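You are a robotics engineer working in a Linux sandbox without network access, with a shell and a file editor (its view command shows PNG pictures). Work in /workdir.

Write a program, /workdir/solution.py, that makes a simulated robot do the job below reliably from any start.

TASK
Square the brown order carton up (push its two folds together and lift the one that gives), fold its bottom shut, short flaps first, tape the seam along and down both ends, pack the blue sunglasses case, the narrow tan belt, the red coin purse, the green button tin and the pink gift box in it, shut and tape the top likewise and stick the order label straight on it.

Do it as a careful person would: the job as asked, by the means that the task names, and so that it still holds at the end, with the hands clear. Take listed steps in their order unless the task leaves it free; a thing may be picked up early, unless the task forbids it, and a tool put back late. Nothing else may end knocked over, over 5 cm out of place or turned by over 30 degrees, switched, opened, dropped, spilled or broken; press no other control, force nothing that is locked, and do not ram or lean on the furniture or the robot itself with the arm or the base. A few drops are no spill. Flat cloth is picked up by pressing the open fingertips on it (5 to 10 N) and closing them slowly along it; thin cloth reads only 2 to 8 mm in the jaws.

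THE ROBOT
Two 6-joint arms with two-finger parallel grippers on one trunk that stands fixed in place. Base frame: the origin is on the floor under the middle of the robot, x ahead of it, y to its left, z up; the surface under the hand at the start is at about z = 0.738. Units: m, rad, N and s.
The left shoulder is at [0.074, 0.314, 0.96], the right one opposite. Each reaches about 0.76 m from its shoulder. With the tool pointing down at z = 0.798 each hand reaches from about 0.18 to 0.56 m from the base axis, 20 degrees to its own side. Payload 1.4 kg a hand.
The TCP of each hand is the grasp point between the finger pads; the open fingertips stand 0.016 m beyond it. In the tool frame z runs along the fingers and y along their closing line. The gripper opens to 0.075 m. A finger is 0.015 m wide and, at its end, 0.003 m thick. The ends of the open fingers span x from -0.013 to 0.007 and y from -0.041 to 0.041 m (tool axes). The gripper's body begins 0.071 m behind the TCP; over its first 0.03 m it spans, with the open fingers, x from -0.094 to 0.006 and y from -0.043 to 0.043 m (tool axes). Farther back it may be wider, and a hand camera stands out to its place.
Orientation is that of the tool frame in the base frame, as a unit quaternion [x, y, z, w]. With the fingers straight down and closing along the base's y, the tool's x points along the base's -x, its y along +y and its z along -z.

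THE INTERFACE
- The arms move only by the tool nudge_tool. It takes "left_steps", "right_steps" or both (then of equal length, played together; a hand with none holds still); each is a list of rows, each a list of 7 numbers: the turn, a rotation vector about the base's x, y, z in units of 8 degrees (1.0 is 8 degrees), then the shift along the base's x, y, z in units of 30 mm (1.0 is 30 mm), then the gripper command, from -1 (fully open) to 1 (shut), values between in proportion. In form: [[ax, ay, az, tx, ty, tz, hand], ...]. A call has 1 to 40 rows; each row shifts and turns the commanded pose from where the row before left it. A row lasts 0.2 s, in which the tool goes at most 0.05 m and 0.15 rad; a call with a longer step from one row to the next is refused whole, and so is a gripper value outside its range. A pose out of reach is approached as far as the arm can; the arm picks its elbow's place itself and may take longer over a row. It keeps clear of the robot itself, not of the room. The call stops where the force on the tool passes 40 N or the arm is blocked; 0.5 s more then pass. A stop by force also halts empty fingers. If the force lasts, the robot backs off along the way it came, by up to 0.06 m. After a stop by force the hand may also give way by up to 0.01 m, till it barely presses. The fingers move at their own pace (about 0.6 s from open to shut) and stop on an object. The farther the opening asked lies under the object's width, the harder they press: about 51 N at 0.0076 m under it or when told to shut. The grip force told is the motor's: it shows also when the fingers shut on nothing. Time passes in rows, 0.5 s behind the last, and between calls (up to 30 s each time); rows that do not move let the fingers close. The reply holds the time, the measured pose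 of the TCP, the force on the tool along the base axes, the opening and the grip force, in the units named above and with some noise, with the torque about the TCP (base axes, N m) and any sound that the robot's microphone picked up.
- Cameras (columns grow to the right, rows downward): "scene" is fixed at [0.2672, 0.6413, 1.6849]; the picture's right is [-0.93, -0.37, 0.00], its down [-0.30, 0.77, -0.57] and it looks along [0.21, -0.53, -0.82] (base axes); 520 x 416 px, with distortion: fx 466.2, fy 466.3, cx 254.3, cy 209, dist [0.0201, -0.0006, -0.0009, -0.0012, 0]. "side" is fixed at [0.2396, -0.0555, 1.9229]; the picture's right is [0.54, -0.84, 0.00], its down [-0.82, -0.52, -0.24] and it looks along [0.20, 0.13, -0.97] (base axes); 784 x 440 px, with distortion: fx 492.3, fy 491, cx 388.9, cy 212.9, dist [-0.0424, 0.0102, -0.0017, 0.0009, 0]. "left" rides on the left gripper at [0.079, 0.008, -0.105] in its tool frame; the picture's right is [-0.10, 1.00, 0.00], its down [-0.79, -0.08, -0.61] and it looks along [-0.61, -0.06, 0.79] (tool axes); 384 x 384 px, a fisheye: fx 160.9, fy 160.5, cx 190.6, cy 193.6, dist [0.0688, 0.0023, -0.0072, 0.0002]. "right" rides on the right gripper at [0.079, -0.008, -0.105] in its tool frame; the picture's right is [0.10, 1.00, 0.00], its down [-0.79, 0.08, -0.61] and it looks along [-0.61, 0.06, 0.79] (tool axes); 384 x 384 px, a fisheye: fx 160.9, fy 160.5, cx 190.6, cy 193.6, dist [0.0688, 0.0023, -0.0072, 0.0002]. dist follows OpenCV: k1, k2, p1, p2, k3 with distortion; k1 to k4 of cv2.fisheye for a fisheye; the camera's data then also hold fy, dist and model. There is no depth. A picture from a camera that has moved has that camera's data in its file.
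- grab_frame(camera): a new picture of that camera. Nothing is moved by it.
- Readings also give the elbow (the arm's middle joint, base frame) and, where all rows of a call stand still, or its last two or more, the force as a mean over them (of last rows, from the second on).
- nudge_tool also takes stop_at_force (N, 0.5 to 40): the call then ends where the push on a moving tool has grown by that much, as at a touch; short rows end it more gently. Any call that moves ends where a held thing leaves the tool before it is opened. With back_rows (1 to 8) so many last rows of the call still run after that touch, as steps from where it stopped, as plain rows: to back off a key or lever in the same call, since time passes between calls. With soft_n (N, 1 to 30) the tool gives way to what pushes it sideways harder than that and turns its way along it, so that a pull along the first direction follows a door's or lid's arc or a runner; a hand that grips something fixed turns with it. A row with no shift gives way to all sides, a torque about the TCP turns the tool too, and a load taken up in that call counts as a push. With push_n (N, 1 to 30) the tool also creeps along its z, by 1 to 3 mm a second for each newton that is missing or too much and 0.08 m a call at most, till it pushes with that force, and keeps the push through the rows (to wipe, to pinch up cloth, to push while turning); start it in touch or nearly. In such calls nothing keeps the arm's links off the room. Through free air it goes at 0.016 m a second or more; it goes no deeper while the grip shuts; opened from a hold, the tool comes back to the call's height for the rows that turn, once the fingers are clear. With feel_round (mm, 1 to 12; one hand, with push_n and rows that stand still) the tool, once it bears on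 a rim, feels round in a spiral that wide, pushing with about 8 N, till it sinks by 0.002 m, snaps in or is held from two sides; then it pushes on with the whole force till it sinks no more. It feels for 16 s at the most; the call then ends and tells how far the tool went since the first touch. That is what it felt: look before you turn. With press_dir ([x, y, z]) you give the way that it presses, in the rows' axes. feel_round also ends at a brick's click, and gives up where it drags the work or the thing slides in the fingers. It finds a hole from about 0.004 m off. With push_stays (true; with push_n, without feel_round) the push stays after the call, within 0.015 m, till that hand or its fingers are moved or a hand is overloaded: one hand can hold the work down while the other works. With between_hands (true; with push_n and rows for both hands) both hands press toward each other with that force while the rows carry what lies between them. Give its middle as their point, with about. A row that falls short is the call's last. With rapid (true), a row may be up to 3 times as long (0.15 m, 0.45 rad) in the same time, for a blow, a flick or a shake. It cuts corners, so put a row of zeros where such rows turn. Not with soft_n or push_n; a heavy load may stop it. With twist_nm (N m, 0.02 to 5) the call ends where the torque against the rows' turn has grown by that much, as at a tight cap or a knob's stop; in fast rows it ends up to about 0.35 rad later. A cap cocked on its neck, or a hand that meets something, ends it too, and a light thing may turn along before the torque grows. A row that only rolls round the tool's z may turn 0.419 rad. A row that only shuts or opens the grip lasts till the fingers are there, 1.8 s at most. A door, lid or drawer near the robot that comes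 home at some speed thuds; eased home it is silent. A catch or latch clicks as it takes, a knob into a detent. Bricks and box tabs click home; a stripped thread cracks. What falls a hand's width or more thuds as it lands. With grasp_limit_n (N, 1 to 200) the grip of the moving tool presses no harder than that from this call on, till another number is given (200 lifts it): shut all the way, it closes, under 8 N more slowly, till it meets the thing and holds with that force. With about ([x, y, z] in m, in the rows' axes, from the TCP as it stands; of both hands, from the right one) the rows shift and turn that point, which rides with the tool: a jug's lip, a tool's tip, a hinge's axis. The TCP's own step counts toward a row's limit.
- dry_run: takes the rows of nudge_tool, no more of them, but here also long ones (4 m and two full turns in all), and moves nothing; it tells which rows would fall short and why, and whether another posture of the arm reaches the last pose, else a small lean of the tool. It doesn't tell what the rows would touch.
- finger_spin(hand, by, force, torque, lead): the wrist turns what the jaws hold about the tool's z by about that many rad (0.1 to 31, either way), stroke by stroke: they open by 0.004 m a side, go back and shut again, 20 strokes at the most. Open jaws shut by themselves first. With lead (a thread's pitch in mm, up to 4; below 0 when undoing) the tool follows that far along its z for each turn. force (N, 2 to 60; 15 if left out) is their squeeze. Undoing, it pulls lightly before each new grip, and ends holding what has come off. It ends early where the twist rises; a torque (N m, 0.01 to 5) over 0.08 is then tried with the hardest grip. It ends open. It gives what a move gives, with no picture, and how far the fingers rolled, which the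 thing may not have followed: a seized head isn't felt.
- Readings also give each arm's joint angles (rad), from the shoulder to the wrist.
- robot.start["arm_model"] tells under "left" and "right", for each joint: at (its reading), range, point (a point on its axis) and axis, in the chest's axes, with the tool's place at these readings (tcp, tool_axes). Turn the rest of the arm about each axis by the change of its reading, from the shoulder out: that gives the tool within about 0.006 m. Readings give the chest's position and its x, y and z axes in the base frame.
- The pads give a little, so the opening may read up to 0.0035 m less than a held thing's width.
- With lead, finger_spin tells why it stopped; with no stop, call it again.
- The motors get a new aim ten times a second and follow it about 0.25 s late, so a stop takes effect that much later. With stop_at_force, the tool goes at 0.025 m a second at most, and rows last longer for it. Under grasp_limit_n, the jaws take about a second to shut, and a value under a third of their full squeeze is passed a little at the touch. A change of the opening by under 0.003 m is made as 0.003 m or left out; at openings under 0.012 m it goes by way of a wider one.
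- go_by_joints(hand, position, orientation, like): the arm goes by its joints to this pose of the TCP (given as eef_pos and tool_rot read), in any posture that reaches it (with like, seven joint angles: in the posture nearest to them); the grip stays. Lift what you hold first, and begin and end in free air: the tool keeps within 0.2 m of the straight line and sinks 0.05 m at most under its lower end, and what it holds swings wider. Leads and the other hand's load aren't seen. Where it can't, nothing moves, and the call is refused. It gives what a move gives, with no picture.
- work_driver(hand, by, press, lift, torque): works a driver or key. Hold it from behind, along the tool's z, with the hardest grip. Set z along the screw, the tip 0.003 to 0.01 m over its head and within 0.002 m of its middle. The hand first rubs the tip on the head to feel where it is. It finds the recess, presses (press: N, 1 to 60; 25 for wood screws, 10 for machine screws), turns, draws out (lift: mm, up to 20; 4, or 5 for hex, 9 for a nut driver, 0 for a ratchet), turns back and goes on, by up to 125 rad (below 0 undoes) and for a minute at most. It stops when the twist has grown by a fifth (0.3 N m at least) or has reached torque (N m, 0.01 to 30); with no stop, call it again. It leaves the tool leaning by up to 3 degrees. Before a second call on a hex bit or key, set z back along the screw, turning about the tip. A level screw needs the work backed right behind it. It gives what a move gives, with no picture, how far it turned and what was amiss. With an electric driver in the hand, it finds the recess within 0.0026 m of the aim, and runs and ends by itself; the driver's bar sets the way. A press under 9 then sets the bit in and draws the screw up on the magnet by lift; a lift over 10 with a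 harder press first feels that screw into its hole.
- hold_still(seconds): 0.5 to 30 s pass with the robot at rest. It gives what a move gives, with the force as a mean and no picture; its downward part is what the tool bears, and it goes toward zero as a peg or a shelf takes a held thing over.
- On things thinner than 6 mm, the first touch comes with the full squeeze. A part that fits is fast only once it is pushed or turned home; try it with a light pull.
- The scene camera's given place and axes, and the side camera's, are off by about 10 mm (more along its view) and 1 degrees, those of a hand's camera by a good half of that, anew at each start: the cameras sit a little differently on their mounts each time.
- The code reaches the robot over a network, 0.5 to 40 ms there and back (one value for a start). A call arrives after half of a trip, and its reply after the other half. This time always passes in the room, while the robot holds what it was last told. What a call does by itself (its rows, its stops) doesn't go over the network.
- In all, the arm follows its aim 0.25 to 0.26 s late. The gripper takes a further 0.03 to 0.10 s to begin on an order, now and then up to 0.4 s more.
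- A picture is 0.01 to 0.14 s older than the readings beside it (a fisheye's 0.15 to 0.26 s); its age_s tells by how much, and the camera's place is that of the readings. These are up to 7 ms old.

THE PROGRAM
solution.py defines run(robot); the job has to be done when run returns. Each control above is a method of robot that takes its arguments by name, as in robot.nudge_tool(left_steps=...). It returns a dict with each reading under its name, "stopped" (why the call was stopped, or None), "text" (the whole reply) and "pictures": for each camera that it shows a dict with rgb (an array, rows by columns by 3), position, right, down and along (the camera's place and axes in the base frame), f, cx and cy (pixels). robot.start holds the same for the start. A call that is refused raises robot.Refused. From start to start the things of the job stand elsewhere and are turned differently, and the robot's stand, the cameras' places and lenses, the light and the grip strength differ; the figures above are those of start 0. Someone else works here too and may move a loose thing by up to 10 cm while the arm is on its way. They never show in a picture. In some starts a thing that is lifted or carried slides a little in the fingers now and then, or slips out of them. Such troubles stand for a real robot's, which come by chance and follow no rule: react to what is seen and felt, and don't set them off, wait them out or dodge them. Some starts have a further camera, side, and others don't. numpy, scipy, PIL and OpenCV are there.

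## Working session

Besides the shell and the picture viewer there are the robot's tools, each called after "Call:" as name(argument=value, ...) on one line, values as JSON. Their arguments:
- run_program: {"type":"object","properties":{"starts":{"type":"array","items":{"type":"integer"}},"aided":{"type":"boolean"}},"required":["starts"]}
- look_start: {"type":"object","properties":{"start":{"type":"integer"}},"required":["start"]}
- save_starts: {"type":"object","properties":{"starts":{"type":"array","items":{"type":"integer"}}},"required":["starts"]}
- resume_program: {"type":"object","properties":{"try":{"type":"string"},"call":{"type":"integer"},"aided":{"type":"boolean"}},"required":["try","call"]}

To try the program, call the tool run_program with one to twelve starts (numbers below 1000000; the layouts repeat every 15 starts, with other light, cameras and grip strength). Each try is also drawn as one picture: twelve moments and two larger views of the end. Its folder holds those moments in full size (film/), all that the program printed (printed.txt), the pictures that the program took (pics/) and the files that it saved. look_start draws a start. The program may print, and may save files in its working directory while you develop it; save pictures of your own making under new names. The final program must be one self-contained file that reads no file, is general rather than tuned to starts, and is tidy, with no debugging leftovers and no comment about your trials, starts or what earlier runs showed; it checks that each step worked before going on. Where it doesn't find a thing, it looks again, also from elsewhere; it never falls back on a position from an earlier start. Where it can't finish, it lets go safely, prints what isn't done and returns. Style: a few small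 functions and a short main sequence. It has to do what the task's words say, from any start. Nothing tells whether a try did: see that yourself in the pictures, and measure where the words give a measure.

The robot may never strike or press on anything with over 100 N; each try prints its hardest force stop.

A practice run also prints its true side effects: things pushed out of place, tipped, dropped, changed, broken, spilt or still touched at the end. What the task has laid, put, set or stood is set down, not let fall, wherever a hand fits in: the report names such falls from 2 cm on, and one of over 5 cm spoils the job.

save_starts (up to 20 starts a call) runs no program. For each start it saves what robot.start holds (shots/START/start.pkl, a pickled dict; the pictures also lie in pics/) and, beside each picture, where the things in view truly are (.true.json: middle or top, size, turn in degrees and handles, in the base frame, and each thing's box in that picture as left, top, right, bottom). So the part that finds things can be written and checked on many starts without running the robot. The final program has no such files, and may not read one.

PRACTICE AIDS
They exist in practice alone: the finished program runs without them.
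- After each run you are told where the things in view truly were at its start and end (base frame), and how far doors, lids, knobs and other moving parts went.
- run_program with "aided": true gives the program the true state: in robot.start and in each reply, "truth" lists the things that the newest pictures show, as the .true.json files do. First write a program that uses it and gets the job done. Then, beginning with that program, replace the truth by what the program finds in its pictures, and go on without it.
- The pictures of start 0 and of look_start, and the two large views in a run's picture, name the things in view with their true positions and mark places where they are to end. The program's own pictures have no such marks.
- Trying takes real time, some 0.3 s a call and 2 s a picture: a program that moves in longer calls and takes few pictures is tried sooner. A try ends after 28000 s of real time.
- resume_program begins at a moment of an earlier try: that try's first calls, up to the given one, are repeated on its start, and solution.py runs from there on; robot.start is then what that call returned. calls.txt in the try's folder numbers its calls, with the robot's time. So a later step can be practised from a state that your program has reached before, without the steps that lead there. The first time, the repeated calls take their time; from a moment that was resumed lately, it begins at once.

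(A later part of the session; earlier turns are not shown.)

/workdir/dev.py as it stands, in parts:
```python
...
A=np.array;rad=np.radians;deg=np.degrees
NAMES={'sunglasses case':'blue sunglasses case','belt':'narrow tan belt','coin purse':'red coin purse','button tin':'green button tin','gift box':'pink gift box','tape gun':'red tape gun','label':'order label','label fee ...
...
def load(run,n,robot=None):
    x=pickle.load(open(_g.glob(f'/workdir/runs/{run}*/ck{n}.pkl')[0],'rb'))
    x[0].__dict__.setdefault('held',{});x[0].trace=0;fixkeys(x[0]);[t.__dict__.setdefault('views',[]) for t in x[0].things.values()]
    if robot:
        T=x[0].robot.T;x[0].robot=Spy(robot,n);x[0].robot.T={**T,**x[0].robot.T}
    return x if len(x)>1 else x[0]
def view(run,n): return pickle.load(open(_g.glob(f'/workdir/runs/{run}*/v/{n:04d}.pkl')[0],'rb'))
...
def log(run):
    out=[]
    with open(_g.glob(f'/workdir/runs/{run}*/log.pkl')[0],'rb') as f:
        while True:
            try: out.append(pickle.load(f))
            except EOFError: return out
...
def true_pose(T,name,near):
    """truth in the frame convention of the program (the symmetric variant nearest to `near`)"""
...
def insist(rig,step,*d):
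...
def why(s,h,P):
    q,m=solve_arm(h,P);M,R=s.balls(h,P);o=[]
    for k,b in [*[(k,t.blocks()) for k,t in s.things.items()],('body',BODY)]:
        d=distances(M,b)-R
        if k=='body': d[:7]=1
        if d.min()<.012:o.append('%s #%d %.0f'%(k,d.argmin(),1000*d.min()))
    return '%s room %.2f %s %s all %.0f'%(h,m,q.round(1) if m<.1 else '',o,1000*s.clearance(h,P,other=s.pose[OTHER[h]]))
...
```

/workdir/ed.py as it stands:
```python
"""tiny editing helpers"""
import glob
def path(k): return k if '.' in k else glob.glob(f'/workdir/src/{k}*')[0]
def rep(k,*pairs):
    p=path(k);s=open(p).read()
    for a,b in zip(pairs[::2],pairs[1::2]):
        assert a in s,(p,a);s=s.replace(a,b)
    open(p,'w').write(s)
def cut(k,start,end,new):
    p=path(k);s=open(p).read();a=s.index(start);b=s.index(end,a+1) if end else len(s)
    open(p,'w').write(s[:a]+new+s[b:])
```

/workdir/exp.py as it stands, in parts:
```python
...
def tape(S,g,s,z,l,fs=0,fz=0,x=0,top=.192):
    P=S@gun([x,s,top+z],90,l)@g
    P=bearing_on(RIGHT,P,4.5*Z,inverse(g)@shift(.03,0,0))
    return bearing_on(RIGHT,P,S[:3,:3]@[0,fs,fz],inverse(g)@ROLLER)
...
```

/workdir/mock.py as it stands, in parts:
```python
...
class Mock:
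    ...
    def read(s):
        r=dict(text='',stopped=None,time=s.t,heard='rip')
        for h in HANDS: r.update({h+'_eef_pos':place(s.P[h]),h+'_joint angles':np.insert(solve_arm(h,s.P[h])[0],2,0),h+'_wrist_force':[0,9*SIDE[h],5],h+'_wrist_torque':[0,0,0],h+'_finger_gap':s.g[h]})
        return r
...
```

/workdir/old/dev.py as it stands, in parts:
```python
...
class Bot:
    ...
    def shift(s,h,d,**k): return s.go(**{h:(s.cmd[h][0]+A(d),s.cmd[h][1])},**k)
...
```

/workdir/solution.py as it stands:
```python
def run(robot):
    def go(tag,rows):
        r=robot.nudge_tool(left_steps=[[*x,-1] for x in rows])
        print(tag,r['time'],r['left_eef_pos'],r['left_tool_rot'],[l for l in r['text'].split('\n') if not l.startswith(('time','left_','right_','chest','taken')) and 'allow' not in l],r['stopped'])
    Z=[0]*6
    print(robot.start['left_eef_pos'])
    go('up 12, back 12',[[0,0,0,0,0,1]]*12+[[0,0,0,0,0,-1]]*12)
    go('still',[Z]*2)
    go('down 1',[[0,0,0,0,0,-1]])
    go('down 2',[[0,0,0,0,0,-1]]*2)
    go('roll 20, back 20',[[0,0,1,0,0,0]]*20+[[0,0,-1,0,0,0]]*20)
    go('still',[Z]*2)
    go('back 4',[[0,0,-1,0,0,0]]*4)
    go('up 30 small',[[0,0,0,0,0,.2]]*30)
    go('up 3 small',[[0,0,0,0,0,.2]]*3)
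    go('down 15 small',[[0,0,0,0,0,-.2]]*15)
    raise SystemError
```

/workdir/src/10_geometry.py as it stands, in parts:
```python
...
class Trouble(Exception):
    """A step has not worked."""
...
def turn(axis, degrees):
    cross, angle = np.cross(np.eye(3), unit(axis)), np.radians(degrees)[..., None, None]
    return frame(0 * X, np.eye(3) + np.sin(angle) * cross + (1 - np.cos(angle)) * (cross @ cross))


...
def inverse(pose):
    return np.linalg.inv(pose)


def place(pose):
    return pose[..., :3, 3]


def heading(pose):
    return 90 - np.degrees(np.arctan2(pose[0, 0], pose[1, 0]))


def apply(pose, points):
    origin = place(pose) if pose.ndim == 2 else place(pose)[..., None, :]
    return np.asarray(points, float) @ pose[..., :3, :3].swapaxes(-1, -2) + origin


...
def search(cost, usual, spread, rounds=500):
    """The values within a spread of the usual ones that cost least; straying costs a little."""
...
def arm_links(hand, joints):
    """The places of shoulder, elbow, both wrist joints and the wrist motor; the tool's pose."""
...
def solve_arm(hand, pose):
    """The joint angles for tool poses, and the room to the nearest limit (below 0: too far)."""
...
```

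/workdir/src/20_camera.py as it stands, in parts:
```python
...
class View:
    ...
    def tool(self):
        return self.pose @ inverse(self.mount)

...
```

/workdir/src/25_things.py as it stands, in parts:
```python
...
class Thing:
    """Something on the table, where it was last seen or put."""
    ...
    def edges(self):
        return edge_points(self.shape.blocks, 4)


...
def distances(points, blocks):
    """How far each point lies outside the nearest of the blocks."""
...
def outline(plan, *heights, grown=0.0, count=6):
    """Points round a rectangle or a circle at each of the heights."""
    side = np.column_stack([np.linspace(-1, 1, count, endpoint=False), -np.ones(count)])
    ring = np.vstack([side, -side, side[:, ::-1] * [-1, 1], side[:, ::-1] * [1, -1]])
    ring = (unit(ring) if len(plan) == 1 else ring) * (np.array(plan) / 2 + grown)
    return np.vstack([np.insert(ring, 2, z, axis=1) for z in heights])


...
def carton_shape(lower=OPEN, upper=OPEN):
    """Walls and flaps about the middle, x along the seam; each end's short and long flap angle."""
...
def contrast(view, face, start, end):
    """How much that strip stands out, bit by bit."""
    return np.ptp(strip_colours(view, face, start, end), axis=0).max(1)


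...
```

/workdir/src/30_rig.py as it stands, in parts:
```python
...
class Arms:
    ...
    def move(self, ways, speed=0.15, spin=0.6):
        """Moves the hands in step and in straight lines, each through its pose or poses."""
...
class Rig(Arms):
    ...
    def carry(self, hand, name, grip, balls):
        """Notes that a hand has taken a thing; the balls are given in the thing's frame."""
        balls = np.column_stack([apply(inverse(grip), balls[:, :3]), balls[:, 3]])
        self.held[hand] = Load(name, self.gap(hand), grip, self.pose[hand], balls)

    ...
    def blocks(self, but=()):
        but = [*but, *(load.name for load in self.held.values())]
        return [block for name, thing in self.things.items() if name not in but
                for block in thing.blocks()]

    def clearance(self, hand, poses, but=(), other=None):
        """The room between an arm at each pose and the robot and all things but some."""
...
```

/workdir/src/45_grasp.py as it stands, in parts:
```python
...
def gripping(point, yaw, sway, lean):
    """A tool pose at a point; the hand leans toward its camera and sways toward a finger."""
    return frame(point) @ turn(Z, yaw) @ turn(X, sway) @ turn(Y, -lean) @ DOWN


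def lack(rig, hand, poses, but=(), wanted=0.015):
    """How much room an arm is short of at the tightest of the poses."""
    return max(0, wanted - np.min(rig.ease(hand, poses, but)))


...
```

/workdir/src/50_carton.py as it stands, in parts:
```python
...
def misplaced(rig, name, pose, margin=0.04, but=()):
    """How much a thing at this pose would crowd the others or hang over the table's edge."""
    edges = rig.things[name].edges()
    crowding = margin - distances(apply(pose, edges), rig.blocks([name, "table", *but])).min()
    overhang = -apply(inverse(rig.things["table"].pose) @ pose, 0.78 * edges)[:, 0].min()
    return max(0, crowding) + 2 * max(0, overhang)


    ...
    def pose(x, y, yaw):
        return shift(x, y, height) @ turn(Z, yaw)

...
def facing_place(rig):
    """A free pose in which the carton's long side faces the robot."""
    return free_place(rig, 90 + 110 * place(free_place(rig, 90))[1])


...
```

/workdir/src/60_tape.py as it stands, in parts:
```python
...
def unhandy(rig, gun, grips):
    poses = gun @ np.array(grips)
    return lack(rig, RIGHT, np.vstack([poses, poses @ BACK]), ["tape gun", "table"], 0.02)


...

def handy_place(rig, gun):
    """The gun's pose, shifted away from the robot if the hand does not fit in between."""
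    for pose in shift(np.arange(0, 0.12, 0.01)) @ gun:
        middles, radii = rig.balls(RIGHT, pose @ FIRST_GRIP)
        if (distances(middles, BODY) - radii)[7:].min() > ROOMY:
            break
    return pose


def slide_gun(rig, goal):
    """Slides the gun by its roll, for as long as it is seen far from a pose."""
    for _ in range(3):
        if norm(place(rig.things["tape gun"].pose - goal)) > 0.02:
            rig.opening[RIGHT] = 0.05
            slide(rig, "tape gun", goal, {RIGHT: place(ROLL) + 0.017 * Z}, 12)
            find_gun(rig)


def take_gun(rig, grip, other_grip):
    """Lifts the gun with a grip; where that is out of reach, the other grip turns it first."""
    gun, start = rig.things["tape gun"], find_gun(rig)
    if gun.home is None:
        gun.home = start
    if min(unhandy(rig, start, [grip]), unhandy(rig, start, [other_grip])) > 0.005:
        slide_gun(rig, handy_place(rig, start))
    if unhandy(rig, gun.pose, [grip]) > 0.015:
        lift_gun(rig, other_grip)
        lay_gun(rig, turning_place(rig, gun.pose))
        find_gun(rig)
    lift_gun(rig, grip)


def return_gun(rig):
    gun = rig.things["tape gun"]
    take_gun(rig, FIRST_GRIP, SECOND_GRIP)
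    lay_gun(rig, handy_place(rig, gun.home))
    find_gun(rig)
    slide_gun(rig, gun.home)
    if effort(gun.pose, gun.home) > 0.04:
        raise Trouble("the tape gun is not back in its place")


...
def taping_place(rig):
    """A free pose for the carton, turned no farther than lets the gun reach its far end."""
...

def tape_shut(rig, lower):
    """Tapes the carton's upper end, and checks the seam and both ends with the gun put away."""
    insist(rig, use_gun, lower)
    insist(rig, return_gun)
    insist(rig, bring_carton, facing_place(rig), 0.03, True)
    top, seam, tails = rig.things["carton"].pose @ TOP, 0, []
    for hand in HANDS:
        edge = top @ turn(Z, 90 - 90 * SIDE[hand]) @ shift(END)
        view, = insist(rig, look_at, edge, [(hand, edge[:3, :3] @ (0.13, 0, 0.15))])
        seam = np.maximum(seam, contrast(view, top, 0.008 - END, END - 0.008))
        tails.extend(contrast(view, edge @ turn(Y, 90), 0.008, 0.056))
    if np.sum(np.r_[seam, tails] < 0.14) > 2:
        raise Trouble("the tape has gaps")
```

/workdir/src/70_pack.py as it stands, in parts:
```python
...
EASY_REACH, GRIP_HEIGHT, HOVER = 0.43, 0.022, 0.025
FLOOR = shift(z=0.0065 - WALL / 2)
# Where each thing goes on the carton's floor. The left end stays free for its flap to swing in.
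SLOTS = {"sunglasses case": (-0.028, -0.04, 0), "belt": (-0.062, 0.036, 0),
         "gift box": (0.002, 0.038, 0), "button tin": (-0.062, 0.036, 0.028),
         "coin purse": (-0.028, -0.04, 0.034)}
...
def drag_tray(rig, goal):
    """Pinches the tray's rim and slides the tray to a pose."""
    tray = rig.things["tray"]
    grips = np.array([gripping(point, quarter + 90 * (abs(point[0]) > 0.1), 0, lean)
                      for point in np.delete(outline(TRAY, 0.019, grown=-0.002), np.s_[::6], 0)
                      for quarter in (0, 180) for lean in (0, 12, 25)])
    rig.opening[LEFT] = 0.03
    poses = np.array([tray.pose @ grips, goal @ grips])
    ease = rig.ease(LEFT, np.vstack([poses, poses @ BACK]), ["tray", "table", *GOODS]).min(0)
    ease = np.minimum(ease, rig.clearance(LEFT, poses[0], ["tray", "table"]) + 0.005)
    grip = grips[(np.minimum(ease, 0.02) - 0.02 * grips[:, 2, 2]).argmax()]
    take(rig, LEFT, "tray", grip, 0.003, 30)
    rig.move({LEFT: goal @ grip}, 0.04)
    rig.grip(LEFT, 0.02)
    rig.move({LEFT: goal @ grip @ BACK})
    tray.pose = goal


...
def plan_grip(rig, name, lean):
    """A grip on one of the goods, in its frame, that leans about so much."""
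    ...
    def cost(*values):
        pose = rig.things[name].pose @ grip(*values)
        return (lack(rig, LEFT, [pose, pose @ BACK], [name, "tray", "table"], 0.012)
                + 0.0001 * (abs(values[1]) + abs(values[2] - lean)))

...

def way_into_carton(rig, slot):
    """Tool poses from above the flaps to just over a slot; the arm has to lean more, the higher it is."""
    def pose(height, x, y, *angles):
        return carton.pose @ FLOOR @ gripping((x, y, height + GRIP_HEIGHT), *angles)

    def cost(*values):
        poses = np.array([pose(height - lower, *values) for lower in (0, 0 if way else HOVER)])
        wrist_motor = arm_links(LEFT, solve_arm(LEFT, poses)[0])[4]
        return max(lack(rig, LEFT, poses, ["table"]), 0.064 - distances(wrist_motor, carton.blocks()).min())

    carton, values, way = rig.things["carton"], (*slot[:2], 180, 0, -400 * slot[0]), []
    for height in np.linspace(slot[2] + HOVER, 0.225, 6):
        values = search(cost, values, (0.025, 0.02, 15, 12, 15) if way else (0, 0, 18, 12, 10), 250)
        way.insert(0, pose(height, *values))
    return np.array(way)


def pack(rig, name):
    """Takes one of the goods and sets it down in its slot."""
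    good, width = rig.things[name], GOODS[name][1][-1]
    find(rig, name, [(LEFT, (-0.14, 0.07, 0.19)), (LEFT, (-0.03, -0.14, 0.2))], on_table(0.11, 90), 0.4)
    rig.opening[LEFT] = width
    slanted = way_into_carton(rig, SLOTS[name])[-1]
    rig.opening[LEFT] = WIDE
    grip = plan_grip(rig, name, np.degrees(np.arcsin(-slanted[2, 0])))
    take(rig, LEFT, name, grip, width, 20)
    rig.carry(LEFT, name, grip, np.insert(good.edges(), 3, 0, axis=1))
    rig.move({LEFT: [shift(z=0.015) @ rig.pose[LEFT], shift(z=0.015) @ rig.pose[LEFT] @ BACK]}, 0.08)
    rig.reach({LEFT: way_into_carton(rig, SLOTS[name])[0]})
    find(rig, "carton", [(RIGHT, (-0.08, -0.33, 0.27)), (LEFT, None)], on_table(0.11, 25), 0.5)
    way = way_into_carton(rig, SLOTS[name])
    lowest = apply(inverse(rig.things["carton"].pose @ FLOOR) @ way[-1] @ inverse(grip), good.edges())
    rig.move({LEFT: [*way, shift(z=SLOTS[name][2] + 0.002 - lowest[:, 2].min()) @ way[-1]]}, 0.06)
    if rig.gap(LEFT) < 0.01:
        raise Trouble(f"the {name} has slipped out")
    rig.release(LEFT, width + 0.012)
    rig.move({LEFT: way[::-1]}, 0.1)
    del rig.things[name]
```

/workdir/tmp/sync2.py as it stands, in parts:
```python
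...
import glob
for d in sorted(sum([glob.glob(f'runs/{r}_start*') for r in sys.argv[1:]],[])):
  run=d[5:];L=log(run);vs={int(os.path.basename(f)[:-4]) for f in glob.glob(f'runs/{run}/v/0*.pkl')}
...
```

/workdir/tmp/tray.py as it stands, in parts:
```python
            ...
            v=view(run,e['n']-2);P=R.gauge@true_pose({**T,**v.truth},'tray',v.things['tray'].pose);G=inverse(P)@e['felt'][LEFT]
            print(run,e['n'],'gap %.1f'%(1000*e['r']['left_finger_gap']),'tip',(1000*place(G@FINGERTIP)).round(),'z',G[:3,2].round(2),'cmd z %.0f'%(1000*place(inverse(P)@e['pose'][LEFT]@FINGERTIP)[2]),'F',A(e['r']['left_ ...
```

```bash
cd /workdir && cat > tmp/q.py <<'EOF'
from dev import *
import glob
def handy2(rig, start, grip):
    def cost(x, y):
        gun = shift(x, y) @ start
        return (max(0, ROOMY + .003 - rig.clearance(RIGHT, gun @ grip, ["tape gun", "table"])) + unhandy(rig, gun, [grip])
                + misplaced(rig, "tape gun", gun, 0))
    return shift(*search(cost, (0, 0), (0.12, 0.12), 200)) @ start
seen={}
for d in sorted(glob.glob('runs/100_start*')+glob.glob('runs/093_start*')+glob.glob('runs/09[012]_start*'),reverse=True):
    s=int(d.split('start')[1])
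    if seen.get(s%15,0)>=2: continue
    try: rig=load(d[5:],32)
    except Exception: continue
    seen[s%15]=seen.get(s%15,0)+1
    rig.things['carton']=Thing(carton_shape(OPEN,SHUT),np.eye(4));rig.things['carton'].pose=taping_place(rig);rig.opening[RIGHT]=.06
    g=rig.things['tape gun'].pose
    print(s%15,s,(1000*place(handy_place(rig,g)-g))[:2].round(),(1000*place(handy2(rig,g,FIRST_GRIP)-g))[:2].round(),'%.3f %.3f'%(unhandy(rig,g,[FIRST_GRIP]),unhandy(rig,g,[SECOND_GRIP])),'mis %.3f'%misplaced(rig,'tape gun',g,0),'cl %.3f'%rig.clearance(RIGHT,g@FIRST_GRIP,['tape gun','table']))
rig=load('100_start99',608);rig.things=view('100_start99',661).things;rig.opening[RIGHT]=.06;g=rig.things['tape gun'].pose
print(place(handy2(rig,g,SECOND_GRIP)-g))
EOF
./py tmp/q.py | sort -n
```

```text
0 60 [0. 0.] [2. 6.] 0.000 0.130 mis 0.000 cl 0.028
0 90 [0. 0.] [4. 8.] 0.000 0.132 mis 0.000 cl 0.026
[-0.013 -0.022  0.   ]
1 76 [10.  0.] [19.  1.] 0.014 0.097 mis 0.000 cl 0.022
1 91 [10.  0.] [21.  2.] 0.017 0.095 mis 0.000 cl 0.022
2 62 [0. 0.] [ 2. 11.] 0.000 0.131 mis 0.000 cl 0.025
2 92 [0. 0.] [ 5. 11.] 0.003 0.131 mis 0.000 cl 0.026
3 63 [0. 0.] [1. 6.] 0.000 0.105 mis 0.000 cl 0.027
3 78 [0. 0.] [1. 6.] 0.000 0.110 mis 0.000 cl 0.027
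4 79 [0. 0.] [0. 0.] 0.000 0.139 mis 0.000 cl 0.063
4 94 [0. 0.] [0. 0.] 0.000 0.137 mis 0.000 cl 0.064
5 65 [0. 0.] [0. 0.] 0.000 0.087 mis 0.000 cl 0.040
5 95 [0. 0.] [0. 0.] 0.000 0.087 mis 0.000 cl 0.040
6 81 [0. 0.] [0. 0.] 0.000 0.135 mis 0.000 cl 0.052
6 96 [0. 0.] [0. 0.] 0.000 0.135 mis 0.000 cl 0.052
7 67 [0. 0.] [0. 0.] 0.000 0.147 mis 0.000 cl 0.093
7 97 [0. 0.] [0. 0.] 0.000 0.146 mis 0.000 cl 0.090
8 68 [0. 0.] [3. 9.] 0.000 0.139 mis 0.000 cl 0.024
8 98 [0. 0.] [ 0. 12.] 0.000 0.142 mis 0.000 cl 0.022
9 69 [70.  0.] [79.  7.] 0.054 0.132 mis 0.000 cl -0.034
9 99 [20.  0.] [28.  8.] 0.019 0.101 mis 0.000 cl 0.012
10 55 [0. 0.] [0. 0.] 0.000 0.140 mis 0.000 cl 0.042
10 70 [0. 0.] [0. 0.] 0.000 0.142 mis 0.000 cl 0.042
11 56 [0. 0.] [0. 0.] 0.000 0.136 mis 0.000 cl 0.090
11 71 [0. 0.] [0. 0.] 0.000 0.135 mis 0.000 cl 0.091
12 57 [0. 0.] [0. 0.] 0.000 0.128 mis 0.000 cl 0.033
12 72 [0. 0.] [1. 2.] 0.000 0.130 mis 0.000 cl 0.032
13 103 [0. 0.] [0. 0.] 0.000 0.149 mis 0.000 cl 0.035
13 73 [0. 0.] [0. 0.] 0.000 0.149 mis 0.000 cl 0.035
14 104 [0. 0.] [0. 0.] 0.000 0.110 mis 0.000 cl 0.049
14 74 [0. 0.] [0. 0.] 0.000 0.112 mis 0.000 cl 0.049
```

```bash
cd /workdir && cat > tmp/e.py <<'EOF'
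from ed import *
cut('60','def handy_place','def slide_gun','''def handy_place(rig, start, grip):
    """The gun's pose, shifted away from the robot or a neighbour if the hand does not fit between."""
    def cost(x, y):
        gun = shift(x, y) @ start
        room = rig.clearance(RIGHT, gun @ grip, ["tape gun", "table"])
        return max(0, ROOMY - room) + unhandy(rig, gun, [grip]) + misplaced(rig, "tape gun", gun, 0)

    return shift(*search(cost, (0, 0), (0.12, 0.12), 200)) @ start


''')
rep('60','''    if min(unhandy(rig, start, [grip]), unhandy(rig, start, [other_grip])) > 0.005:
        slide_gun(rig, handy_place(rig, start))
''','''    handier = min(grip, other_grip, key=lambda either: unhandy(rig, start, [either]))
    if unhandy(rig, start, [handier]) > 0.005:
        slide_gun(rig, handy_place(rig, start, handier))
''','handy_place(rig, gun.home)','handy_place(rig, gun.home, FIRST_GRIP)')
cut('60','def tape_shut',None,'''def check_tape(rig):
    """Looks at the seam and both ends, and again from elsewhere, as glare can hide the tape."""
    top, seam = rig.things["carton"].pose @ TOP, 0
    for stray in (0, 0.06, 0.1):
        tails = []
        for hand in HANDS:
            edge = top @ turn(Z, 90 - 90 * SIDE[hand]) @ shift(END)
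            view, = insist(rig, look_at, edge, [(hand, edge[:3, :3] @ (0.13, 0, 0.15))], stray)
            seam = np.maximum(seam, contrast(view, top, 0.008 - END, END - 0.008))
            tails.extend(contrast(view, edge @ turn(Y, 90), 0.008, 0.056))
        if np.sum(np.r_[seam, tails] < 0.14) < 3:
            return
    raise Trouble("the tape has gaps")


def tape_shut(rig, lower):
    """Tapes the carton's upper end, and checks it with the gun put away."""
    insist(rig, use_gun, lower)
    insist(rig, return_gun)
    insist(rig, bring_carton, facing_place(rig), 0.03, True)
    check_tape(rig)


''')
rep('70','outline(TRAY, 0.019, grown=-0.002)','outline(TRAY, 0.016, grown=-0.002)',
'rig.move({LEFT: goal @ grip}, 0.04)','rig.move({LEFT: shift(z=0.003) @ [tray.pose, goal] @ grip}, 0.04)',
'lack(rig, LEFT, [pose, pose @ BACK], [name','lack(rig, LEFT, [pose, LIFT @ pose @ BACK], [name',
'[shift(z=0.015) @ rig.pose[LEFT], shift(z=0.015) @ rig.pose[LEFT] @ BACK]','LIFT @ [rig.pose[LEFT], rig.pose[LEFT] @ BACK]',
'FLOOR = shift(z=0.0065 - WALL / 2)','FLOOR, LIFT = shift(z=0.0065 - WALL / 2), shift(z=0.015)')
EOF
./py tmp/e.py; grep -n "fall" -r runs/100_start90/*.txt | head; grep -n "" runs/100_start90/out.txt | sed -n '/STEP 8/,/STEP 13/p' | cut -c1-220; ls runs/100_start90
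```

```text
100:STEP 8 packing the sunglasses case
101:  see 392 sunglasses case 0.89  [0.486 0.368] 11  moved 2 err [0 0 0] [0. 0. 2.]
102:  [0.95]  [0.95]  see 395 sunglasses case 0.91  [0.486 0.368] 9  moved 0 err [0 0 0] [0.  0.  0.6]
103:  see 404 carton 0.68  [ 0.426 -0.003] 89  moved 0 err [-5 -4  1] [ 0.  -0.  -2.4]
104:407 DONE pack L[ 0 -1  1] R[-1  1 -1] | lw=87 rbf=90 [0.511, 0.011, 0.79] -88.0 90 
105:    case[-26 -34  16] t0
106:CK 407 t=697
107:STEP 9 packing the belt
108:  see 413 belt 0.97  [0.541 0.288] -25  moved 2 err [-2 -3  0] [0. 0. 1.]
109:  [0.99]  [0.99]  see 416 belt 0.96  [0.542 0.289] -23  moved 2 err [-1 -2  0] [0. 0. 1.]
110:  see 425 carton 0.67  [ 0.424 -0.002] 90  moved 2 err [-6 -2  1] [ 0.  -0.  -2.1]
111:428 DONE pack L[-2  1 -2] R[2 0 1] | bbf=90 rbf=90 [0.495, 0.006, 0.79] -89.0 90 
112:    case[-25 -40  16] t0 belt[-58  32  13] t0
113:CK 428 t=742
114:STEP 10 packing the gift box
115:  see 434 gift box 0.91  [0.531 0.457] 269  moved 1 err [-2 -1  0] [ 0.   0.  -1.1]
116:  [0.97]  [0.97]  see 437 gift box 0.93  [0.53  0.457] 269  moved 0 err [-2 -1  0] [ 0.   0.  -0.5]
117:  see 446 carton 0.75  [ 0.411 -0.002] 88  moved 13 err [-3 -1  1] [-0.  -0.  -2.6]
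118:449 DONE pack L[ 2 -3  1] R[1 0 0] | bbf=90 lw=87 [0.487, 0.009, 0.79] -88.0 90 
119:    case[-25 -42  16] t0 belt[-59  31  13] t0  box[ 4 37 11] t0
120:CK 449 t=791
121:STEP 11 packing the button tin
122:  see 455 button tin 0.95  [0.441 0.281] 39  moved 1 err [-2  0  0] [0.  0.  1.2]
123:  [0.94]  [0.94]  see 458 button tin 0.94  [0.441 0.281] 40  moved 0 err [-2  0  0] [0.  0.  1.1]
124:  see 467 carton 0.72  [ 0.404 -0.003] 89  moved 7 err [-2 -2  1] [ 0.  -0.  -2.8]
125:470 DONE pack L[-2  1 -1] R[1 0 1] | bbf=90 rbf=90 [0.487, 0.008, 0.79] -88.0 90 
126:    case[-25 -41  16] t0 belt[-59  31  13] t0  box[ 4 36 11] t0  tin[-58  46  39] t0
127:CK 470 t=835
128:STEP 12 packing the coin purse
129:  see 476 coin purse 0.96  [0.435 0.45 ] 12  moved 1 err [-3  1  0] [0.  0.  1.6]
130:  [1.00]  [1.00]  see 479 coin purse 0.97  [0.434 0.449] 12  moved 1 err [-4  0  0] [0.  0.  1.1]
131:  see 488 carton 0.68  [ 0.401 -0.005] 90  moved 4 err [-6 -4  1] [ 0.  -0.  -1.7]
132:491 DONE pack L[-1  2 -1] R[ 0  0 -1] | fbf=90 rbf=90 [0.487, 0.008, 0.79] -88.0 90 
133:    case[-25 -41  16] t0 belt[-59  31  13] t0  box[ 4 36 11] t0  tin[-58  46  39] t0 urse[-36 -34  46] t0
134:CK 491 t=877
135:STEP 13 putting the tray back
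calls.txt
ck106.pkl
ck125.pkl
ck176.pkl
ck258.pkl
ck280.pkl
ck297.pkl
ck300.pkl
ck303.pkl
ck32.pkl
ck328.pkl
ck353.pkl
ck359.pkl
ck386.pkl
ck407.pkl
ck428.pkl
ck449.pkl
ck470.pkl
ck491.pkl
ck517.pkl
ck536.pkl
ck588.pkl
ck659.pkl
ck681.pkl
ck698.pkl
ck701.pkl
ck704.pkl
ck716.pkl
ck740.pkl
ck79.pkl
film
film.png
log.pkl
out.txt
pics
printed.txt
solution.py
v
```

```bash
cd /workdir && cat > tmp/drop.py <<'EOF'
from dev import *
import glob,re
for d in sorted(sum([glob.glob(f'runs/{r}_start*') for r in sys.argv[1:]],[])):
    run=d[5:]
    try: L=log(run);R=load(run,32)
    except Exception: continue
    txt=open(d+'/out.txt').read();T={};ns=[int(n) for n in re.findall(r'(\d+) DONE pack',txt)];o=[]
    for e in L:
        T.update(e['truth'])
        if e['n']+2 in ns:
            name=list(SLOTS)[ns.index(e['n']+2)];C=load(run,e['n']+2).things['carton'].pose;F=inverse(true_pose(T,'carton',C)@FLOOR);t=e['truth'].get(NAMES[name])
            if t: o.append('%s%s t%d F%s'%(name[-3:],(1000*(apply(F,t['centre'])-SLOTS[name]-GOODS[name][2]/2*Z)).round().astype(int),t['tilt'],A(e['r']['left_wrist_force']).round().astype(int)))
    print(run[-3:],*o)
EOF
./py tmp/drop.py 100 093
```

```text
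t67 ase[ 4 -5 23] t19 F[-1  1  0] elt[10 -2  7] t10 F[-1  2  0] box[-1 -8 15] t15 F[0 1 1] tin[ 5 -1  6] t10 F[0 0 0] rse[ 1 -7  8] t11 F[-1 -1  0]
t68 ase[-7  4  5] t9 F[-2  0  0] elt[2 6 7] t8 F[-1  1  1] box[-4 -5  7] t8 F[-3  2  1] tin[-1  4  5] t8 F[0 1 0] rse[-8 -1  4] t11 F[-3  2  0]
t69
t70 ase[-7  3  7] t10 F[-2  2  0] elt[5 4 4] t10 F[2 0 0] box[-2 -2  9] t10 F[-2  2  0] tin[-1  8  7] t9 F[1 0 1] rse[-8  2  9] t12 F[ 0  0 -1]
t71 ase[1 2 4] t10 F[-1  0  0] elt[8 7 4] t10 F[-2  2  1] box[6 5 3] t10 F[ 4 -2 -1] tin[2 6 4] t10 F[0 0 0] rse[-11   1   4] t10 F[-2  1  2]
t72 ase[-6 -3  5] t10 F[-1  0  0] elt[4 3 7] t10 F[0 1 0] box[2 5 5] t10 F[0 0 0] tin[-3  4  8] t9 F[0 2 0] rse[-9  1  3] t10 F[ 3 -3  4]
t73 ase[-4  6  6] t11 F[ 0 -1  0]
t74 ase[-6  2  5] t10 F[-3  2  0] elt[10  2  9] t10 F[1 1 0] box[ 5  0 16] t12 F[0 0 0] tin[-4  5 10] t9 F[0 2 1] rse[-9  2 10] t12 F[ 2 -1  0]
t76 ase[-1 -2  4] t12 F[ 0 -1  0] elt[ 6 -1  5] t8 F[0 0 2] box[ 5 -8  8] t8 F[0 1 0] tin[2 1 5] t9 F[0 1 2] rse[-7 -6  6] t12 F[ 0 -1  1]
t78 ase[-1  3  6] t10 F[0 0 0] elt[5 4 4] t10 F[-1  2  3] box[ 5 -5  2] t10 F[0 0 0] tin[3 7 5] t9 F[0 1 2] rse[-6  2  6] t10 F[1 0 0]
t79 ase[-8  1  8] t10 F[ 0 -1  0] elt[ 2  5 11] t9 F[0 1 0] box[ 1 -1 10] t9 F[ 0 -1  0] tin[-1  7  8] t9 F[0 0 1] rse[-12   2   8] t10 F[0 0 1]
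t81 ase[0 6 6] t11 F[-1  0 -2] elt[ 5 10  8] t8 F[0 0 0] box[-1  3  7] t9 F[0 2 1] tin[4 7 8] t9 F[-2  1  0] rse[-6  2  4] t11 F[ 3 -1  3]
103 ase[ 0  8 15] t13 F[-1  1  0] elt[ 1 -2  2] t1 F[ 1 -1  1] box[-1  2  4] t1 F[-1  2  0] tin[-2 13  9] t13 F[1 1 0] rse[-5  6  7] t10 F[1 0 1]
104 ase[-2 -2 14] t12 F[ 0  0 -1] elt[ 1 -1  4] t2 F[0 0 0] box[-1 -4  7] t5 F[0 0 0] tin[5 0 8] t12 F[1 0 0] rse[-2  4  7] t11 F[ 0 -1  1]
t90 ase[ 1  7 22] t20 F[0 0 1] elt[ 4 -2  2] t1 F[-1  1  0] box[2 0 8] t3 F[1 0 1] tin[3 9 6] t11 F[ 1 -1  0] rse[-8  7  8] t12 F[0 0 1]
t91 ase[ 0  4 19] t17 F[ 1  0 -1] elt[4 0 1] t1 F[-2  2  1] box[3 0 6] t3 F[0 0 0] tin[2 6 4] t9 F[-1  0  0] rse[-3 -1  6] t14 F[ 0 -1  0]
t92 ase[-2  1 13] t14 F[ 0 -1  0] elt[8 2 4] t5 F[0 1 0] box[-3 -5  4] t3 F[0 1 1] tin[0 2 8] t12 F[0 0 0] rse[-4 -5  7] t12 F[-1  0  1]
t94 ase[-5  0 13] t13 F[ 1 -1 -1] elt[4 4 7] t6 F[ 0 -1  1] box[ 0 -6  8] t2 F[1 0 0] tin[-4  4  8] t11 F[1 2 0] rse[-13  -1  11] t12 F[0 0 0]
t95 ase[ 1  4 15] t12 F[0 0 0] elt[7 1 8] t7 F[0 1 0] box[ 2 -3  7] t4 F[0 0 0] tin[-4  7  9] t11 F[1 0 1] rse[-13  -1   9] t12 F[0 0 0]
t96 ase[-3  3 15] t15 F[0 1 0] elt[8 1 8] t7 F[0 0 1] box[1 0 3] t4 F[-2  1  1] tin[1 7 6] t10 F[0 0 0] rse[-3  2  9] t13 F[-1  0  1]
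t97 ase[ 3  0 23] t20 F[-1 -1 -1] elt[9 3 2] t8 F[1 0 4] box[-4 -1  7] t8 F[-1  0  1] tin[-1  8  8] t11 F[0 1 0] rse[-5  0  6] t13 F[ 0 -1  1]
t98 ase[-3  2 13] t15 F[ 1 -1 -1] elt[2 5 5] t4 F[0 1 1] box[-3  2  6] t3 F[0 0 0] tin[2 9 6] t12 F[-1  2  0] rse[-10   4   6] t13 F[-1  1  0]
t99 ase[-1  5  6] t11 F[2 0 0] elt[5 2 5] t4 F[0 0 0] box[-6 -2  3] t5 F[ 1 -1  0] tin[0 7 6] t12 F[ 0 -1  0] rse[-16  -2   6] t13 F[0 1 1]
```

```bash
cd /workdir && cat > tmp/q.py <<'EOF'
from dev import *
import glob,re
def angs(P):
    z=P[:3,2];y=P[:3,1]
    return 'lean %.0f sway %.0f yaw %.0f'%(deg(np.arcsin(-P[2,0])),deg(np.arcsin(y[2])),deg(np.arctan2(-y[0],y[1])))
for d in sorted(glob.glob('runs/100_start*')):
    run=d[5:];L={e['n']:e for e in log(run)}
    txt=open(d+'/out.txt').read();ns=[int(n) for n in re.findall(r'(\d+) DONE pack',txt)]
    if not ns: continue
    n=ns[0];C=load(run,n).things['carton'].pose
    v=view(run,n-12);G=v.things['sunglasses case'].pose
    print(run[-3:],'grip',angs(inverse(G)@L[n-10]['pose'][LEFT]),'| place',angs(inverse(C)@L[n-2]['pose'][LEFT]),'felt',angs(inverse(C)@L[n-2]['felt'][LEFT]))
    rig=load(run,max(int(k) for k in re.findall(r'CK (\d+)',txt) if int(k)<n));rig.opening[LEFT]=.048
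    print('     slanted',angs(inverse(C)@way_into_carton(rig,SLOTS['sunglasses case'])[-1]))
EOF
./py tmp/q.py
```

```text
103 grip lean 17 sway -0 yaw -179 | place lean 10 sway 12 yaw 180 felt lean 10 sway 11 yaw 179
     slanted lean 17 sway 12 yaw -173
104 grip lean 18 sway 0 yaw -0 | place lean 10 sway 11 yaw 176 felt lean 11 sway 11 yaw 176
     slanted lean 17 sway 12 yaw -177
t90 grip lean 25 sway -2 yaw -3 | place lean 11 sway 12 yaw -180 felt lean 11 sway 12 yaw 180
     slanted lean 17 sway 12 yaw -176
t91 grip lean 8 sway 0 yaw 0 | place lean 21 sway 11 yaw -174 felt lean 20 sway 11 yaw -174
     slanted lean 18 sway 12 yaw -174
t92 grip lean 17 sway -0 yaw -1 | place lean 9 sway 11 yaw 179 felt lean 9 sway 11 yaw 179
     slanted lean 17 sway 12 yaw -176
t94 grip lean 17 sway -0 yaw 1 | place lean 12 sway 12 yaw -176 felt lean 12 sway 12 yaw -177
     slanted lean 17 sway 12 yaw -172
t95 grip lean 18 sway 3 yaw 1 | place lean 11 sway 12 yaw -180 felt lean 11 sway 11 yaw -180
     slanted lean 17 sway 12 yaw -173
t96 grip lean 17 sway 0 yaw -0 | place lean 9 sway 12 yaw 180 felt lean 10 sway 11 yaw 180
     slanted lean 18 sway 12 yaw -174
t97 grip lean 27 sway -2 yaw -3 | place lean 13 sway 12 yaw 180 felt lean 13 sway 12 yaw 179
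     slanted lean 19 sway 12 yaw -172
t98 grip lean 17 sway 0 yaw -1 | place lean 11 sway 12 yaw 177 felt lean 11 sway 12 yaw 177
     slanted lean 10 sway 12 yaw 167
t99 grip lean 12 sway -0 yaw -179 | place lean 11 sway 12 yaw -178 felt lean 11 sway 11 yaw -179
     slanted lean 17 sway 12 yaw -173
```

```bash
cd /workdir && cat > tmp/q.py <<'EOF'
from dev import *
import glob,re
run='100_start92';txt=open('runs/'+run+'/out.txt').read();n=[int(n) for n in re.findall(r'(\d+) DONE pack',txt)][0]
rig=load(run,max(int(k) for k in re.findall(r'CK (\d+)',txt) if int(k)<n));rig.opening[LEFT]=.048;carton=rig.things['carton']
name='sunglasses case';slot=SLOTS[name]
def pose(height, x, y, *angles): return carton.pose @ FLOOR @ gripping((x, y, height + GRIP_HEIGHT), *angles)
for held in (0,1):
  if held:
    rig.reading['left_finger_gap']=.048;rig.carry(LEFT,name,gripping(GRIP_HEIGHT*Z,0,0,17),np.insert(rig.things[name].edges(),3,0,axis=1))
  for sway in (0,6,12):
    o=[]
    for lean in (2,6,10,14,17,21):
        P=A([pose(HOVER-l,*slot[:2],182,sway,lean) for l in (0,HOVER)]);wm=arm_links(LEFT,solve_arm(LEFT,P)[0])[4]
        o.append('%d:%.0f/%.0f'%(lean,1000*lack(rig,LEFT,P,['table']),1000*(.064-distances(wm,carton.blocks()).min())))
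    print(held,sway,*o, why(rig,LEFT,P[1]))
print(place(carton.pose),heading(carton.pose))
EOF
./py tmp/q.py; diff <(sed -n '/def way_into_carton/,/def pack/p' runs/096_start84/solution.py) <(sed -n '/def way_into_carton/,/def pack/p' src/70_pack.py); ls old
```

```text
0 0 2:66/40 6:44/44 10:35/44 14:32/41 17:31/40 21:29/38 left room 0.45  ['carton #11 -14'] all -14
0 6 2:32/36 6:24/33 10:21/30 14:19/28 17:18/27 21:17/26 left room 0.72  ['carton #11 -2', 'table #24 11'] all -2
0 12 2:29/38 6:17/26 10:12/14 14:11/12 17:11/11 21:15/10 left room 0.98  ['carton #51 0', 'table #24 8'] all 0
1 0 2:66/40 6:44/44 10:35/44 14:32/41 17:31/40 21:29/38 left room 0.45  ['carton #11 -14', 'table #52 3'] all -14
1 6 2:32/36 6:24/33 10:21/30 14:19/28 17:18/27 21:17/26 left room 0.72  ['carton #11 -2', 'table #52 1'] all -2
1 12 2:29/38 6:17/26 10:16/14 14:16/12 17:16/11 21:16/10 left room 0.98  ['carton #67 -1', 'table #52 -1'] all -1
[ 0.433 -0.006  0.789] 90.7708587970787
ba.py
dev.py
dev1.py
feat.py
fitm.py
fitm2.py
geo.py
kin.py
src1
src_081
src_091
src_093
src_before_ctx_last
tips.py
```

```bash
cd /workdir && cat > tmp/e.py <<'EOF'
from ed import *
rep('70','def way_into_carton(rig, slot):','''def lean_of(tool):
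    return np.degrees(np.arcsin(-tool[2, 0]))


def way_into_carton(rig, slot, lean):''','(*slot[:2], 180, 0, -400 * slot[0]), []','(*slot[:2], 180, 0, lean), []',
'''    good, width = rig.things[name], GOODS[name][1][-1]
''','''    good, width, slot = rig.things[name], GOODS[name][1][-1], SLOTS[name]
''',
'''    slanted = way_into_carton(rig, SLOTS[name])[-1]
''','''    lean = lean_of(way_into_carton(rig, slot, -400 * slot[0])[-1])
''','''    grip = plan_grip(rig, name, np.degrees(np.arcsin(-slanted[2, 0])))
''','''    grip = plan_grip(rig, name, lean)
    lean = np.clip(lean_of(grip), lean - 4, lean + 4)
''','way_into_carton(rig, SLOTS[name])[0]','way_into_carton(rig, slot, lean)[0]','way = way_into_carton(rig, SLOTS[name])','way = way_into_carton(rig, slot, lean)',
'SLOTS[name][2] + 0.002','slot[2] + 0.001')
EOF
./py tmp/e.py; sed -n '/def pack/,$p' src/70_pack.py; cat tmp/t.py; (timeout 500 ./py tmp/t.py 15 24 > tmp/m1.txt 2>&1 &  timeout 500 ./py tmp/t.py 16 29 > tmp/m2.txt 2>&1; wait); grep -v roll_to tmp/m1.txt tmp/m2.txt | cut -c1-200
```

```text
def pack(rig, name):
    """Takes one of the goods and sets it down in its slot."""
    good, width, slot = rig.things[name], GOODS[name][1][-1], SLOTS[name]
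    find(rig, name, [(LEFT, (-0.14, 0.07, 0.19)), (LEFT, (-0.03, -0.14, 0.2))], on_table(0.11, 90), 0.4)
    rig.opening[LEFT] = width
    lean = lean_of(way_into_carton(rig, slot, -400 * slot[0])[-1])
    rig.opening[LEFT] = WIDE
    grip = plan_grip(rig, name, lean)
    lean = np.clip(lean_of(grip), lean - 4, lean + 4)
    take(rig, LEFT, name, grip, width, 20)
    rig.carry(LEFT, name, grip, np.insert(good.edges(), 3, 0, axis=1))
    rig.move({LEFT: LIFT @ [rig.pose[LEFT], rig.pose[LEFT] @ BACK]}, 0.08)
    rig.reach({LEFT: way_into_carton(rig, slot, lean)[0]})
    find(rig, "carton", [(RIGHT, (-0.08, -0.33, 0.27)), (LEFT, None)], on_table(0.11, 25), 0.5)
    way = way_into_carton(rig, slot, lean)
    lowest = apply(inverse(rig.things["carton"].pose @ FLOOR) @ way[-1] @ inverse(grip), good.edges())
    rig.move({LEFT: [*way, shift(z=slot[2] + 0.001 - lowest[:, 2].min()) @ way[-1]]}, 0.06)
    if rig.gap(LEFT) < 0.01:
        raise Trouble(f"the {name} has slipped out")
    rig.release(LEFT, width + 0.012)
    rig.move({LEFT: way[::-1]}, 0.1)
    del rig.things[name]


from mock import *
import seq,dev,io
dev.snap=dev.save=dev.st=lambda *a:0
for s in map(int,sys.argv[1:] or (15,16,17,20,21,22,24,25,26,28,29)):
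    rig=mocked(pickle.load(open(f'tmp/rig{s}.pkl','rb')));t=time.time();f=io.StringIO();rig.patience=2
    with contextlib.redirect_stdout(f): steps(rig,1)
    print('==',s,'t %.0f cpu %.0f'%(rig.robot.t,time.time()-t),*['\n'+l for l in f.getvalue().split('\n') if l and not l.startswith(('STEP','ALL','  tape'))])
tmp/m1.txt:== 15 t 1015 cpu 101 
tmp/m1.txt:== 24 t 1043 cpu 99 
tmp/m2.txt:== 16 t 1007 cpu 97 
tmp/m2.txt:== 29 t 990 cpu 96 
```

```bash
cd /workdir && cat src/[0-9]*.py > solution.py && python3 -c "import ast;ast.parse(open('solution.py').read())" && python3 -m pyflakes solution.py 2>&1 | head; wc solution.py; awk 'length>110' solution.py | wc -l; df -h /workdir | tail -1
```

```text
python3.13: No module named pyflakes
 1888 10633 87122 solution.py
0
/dev/vda        252G   35G   47G  43% /
```

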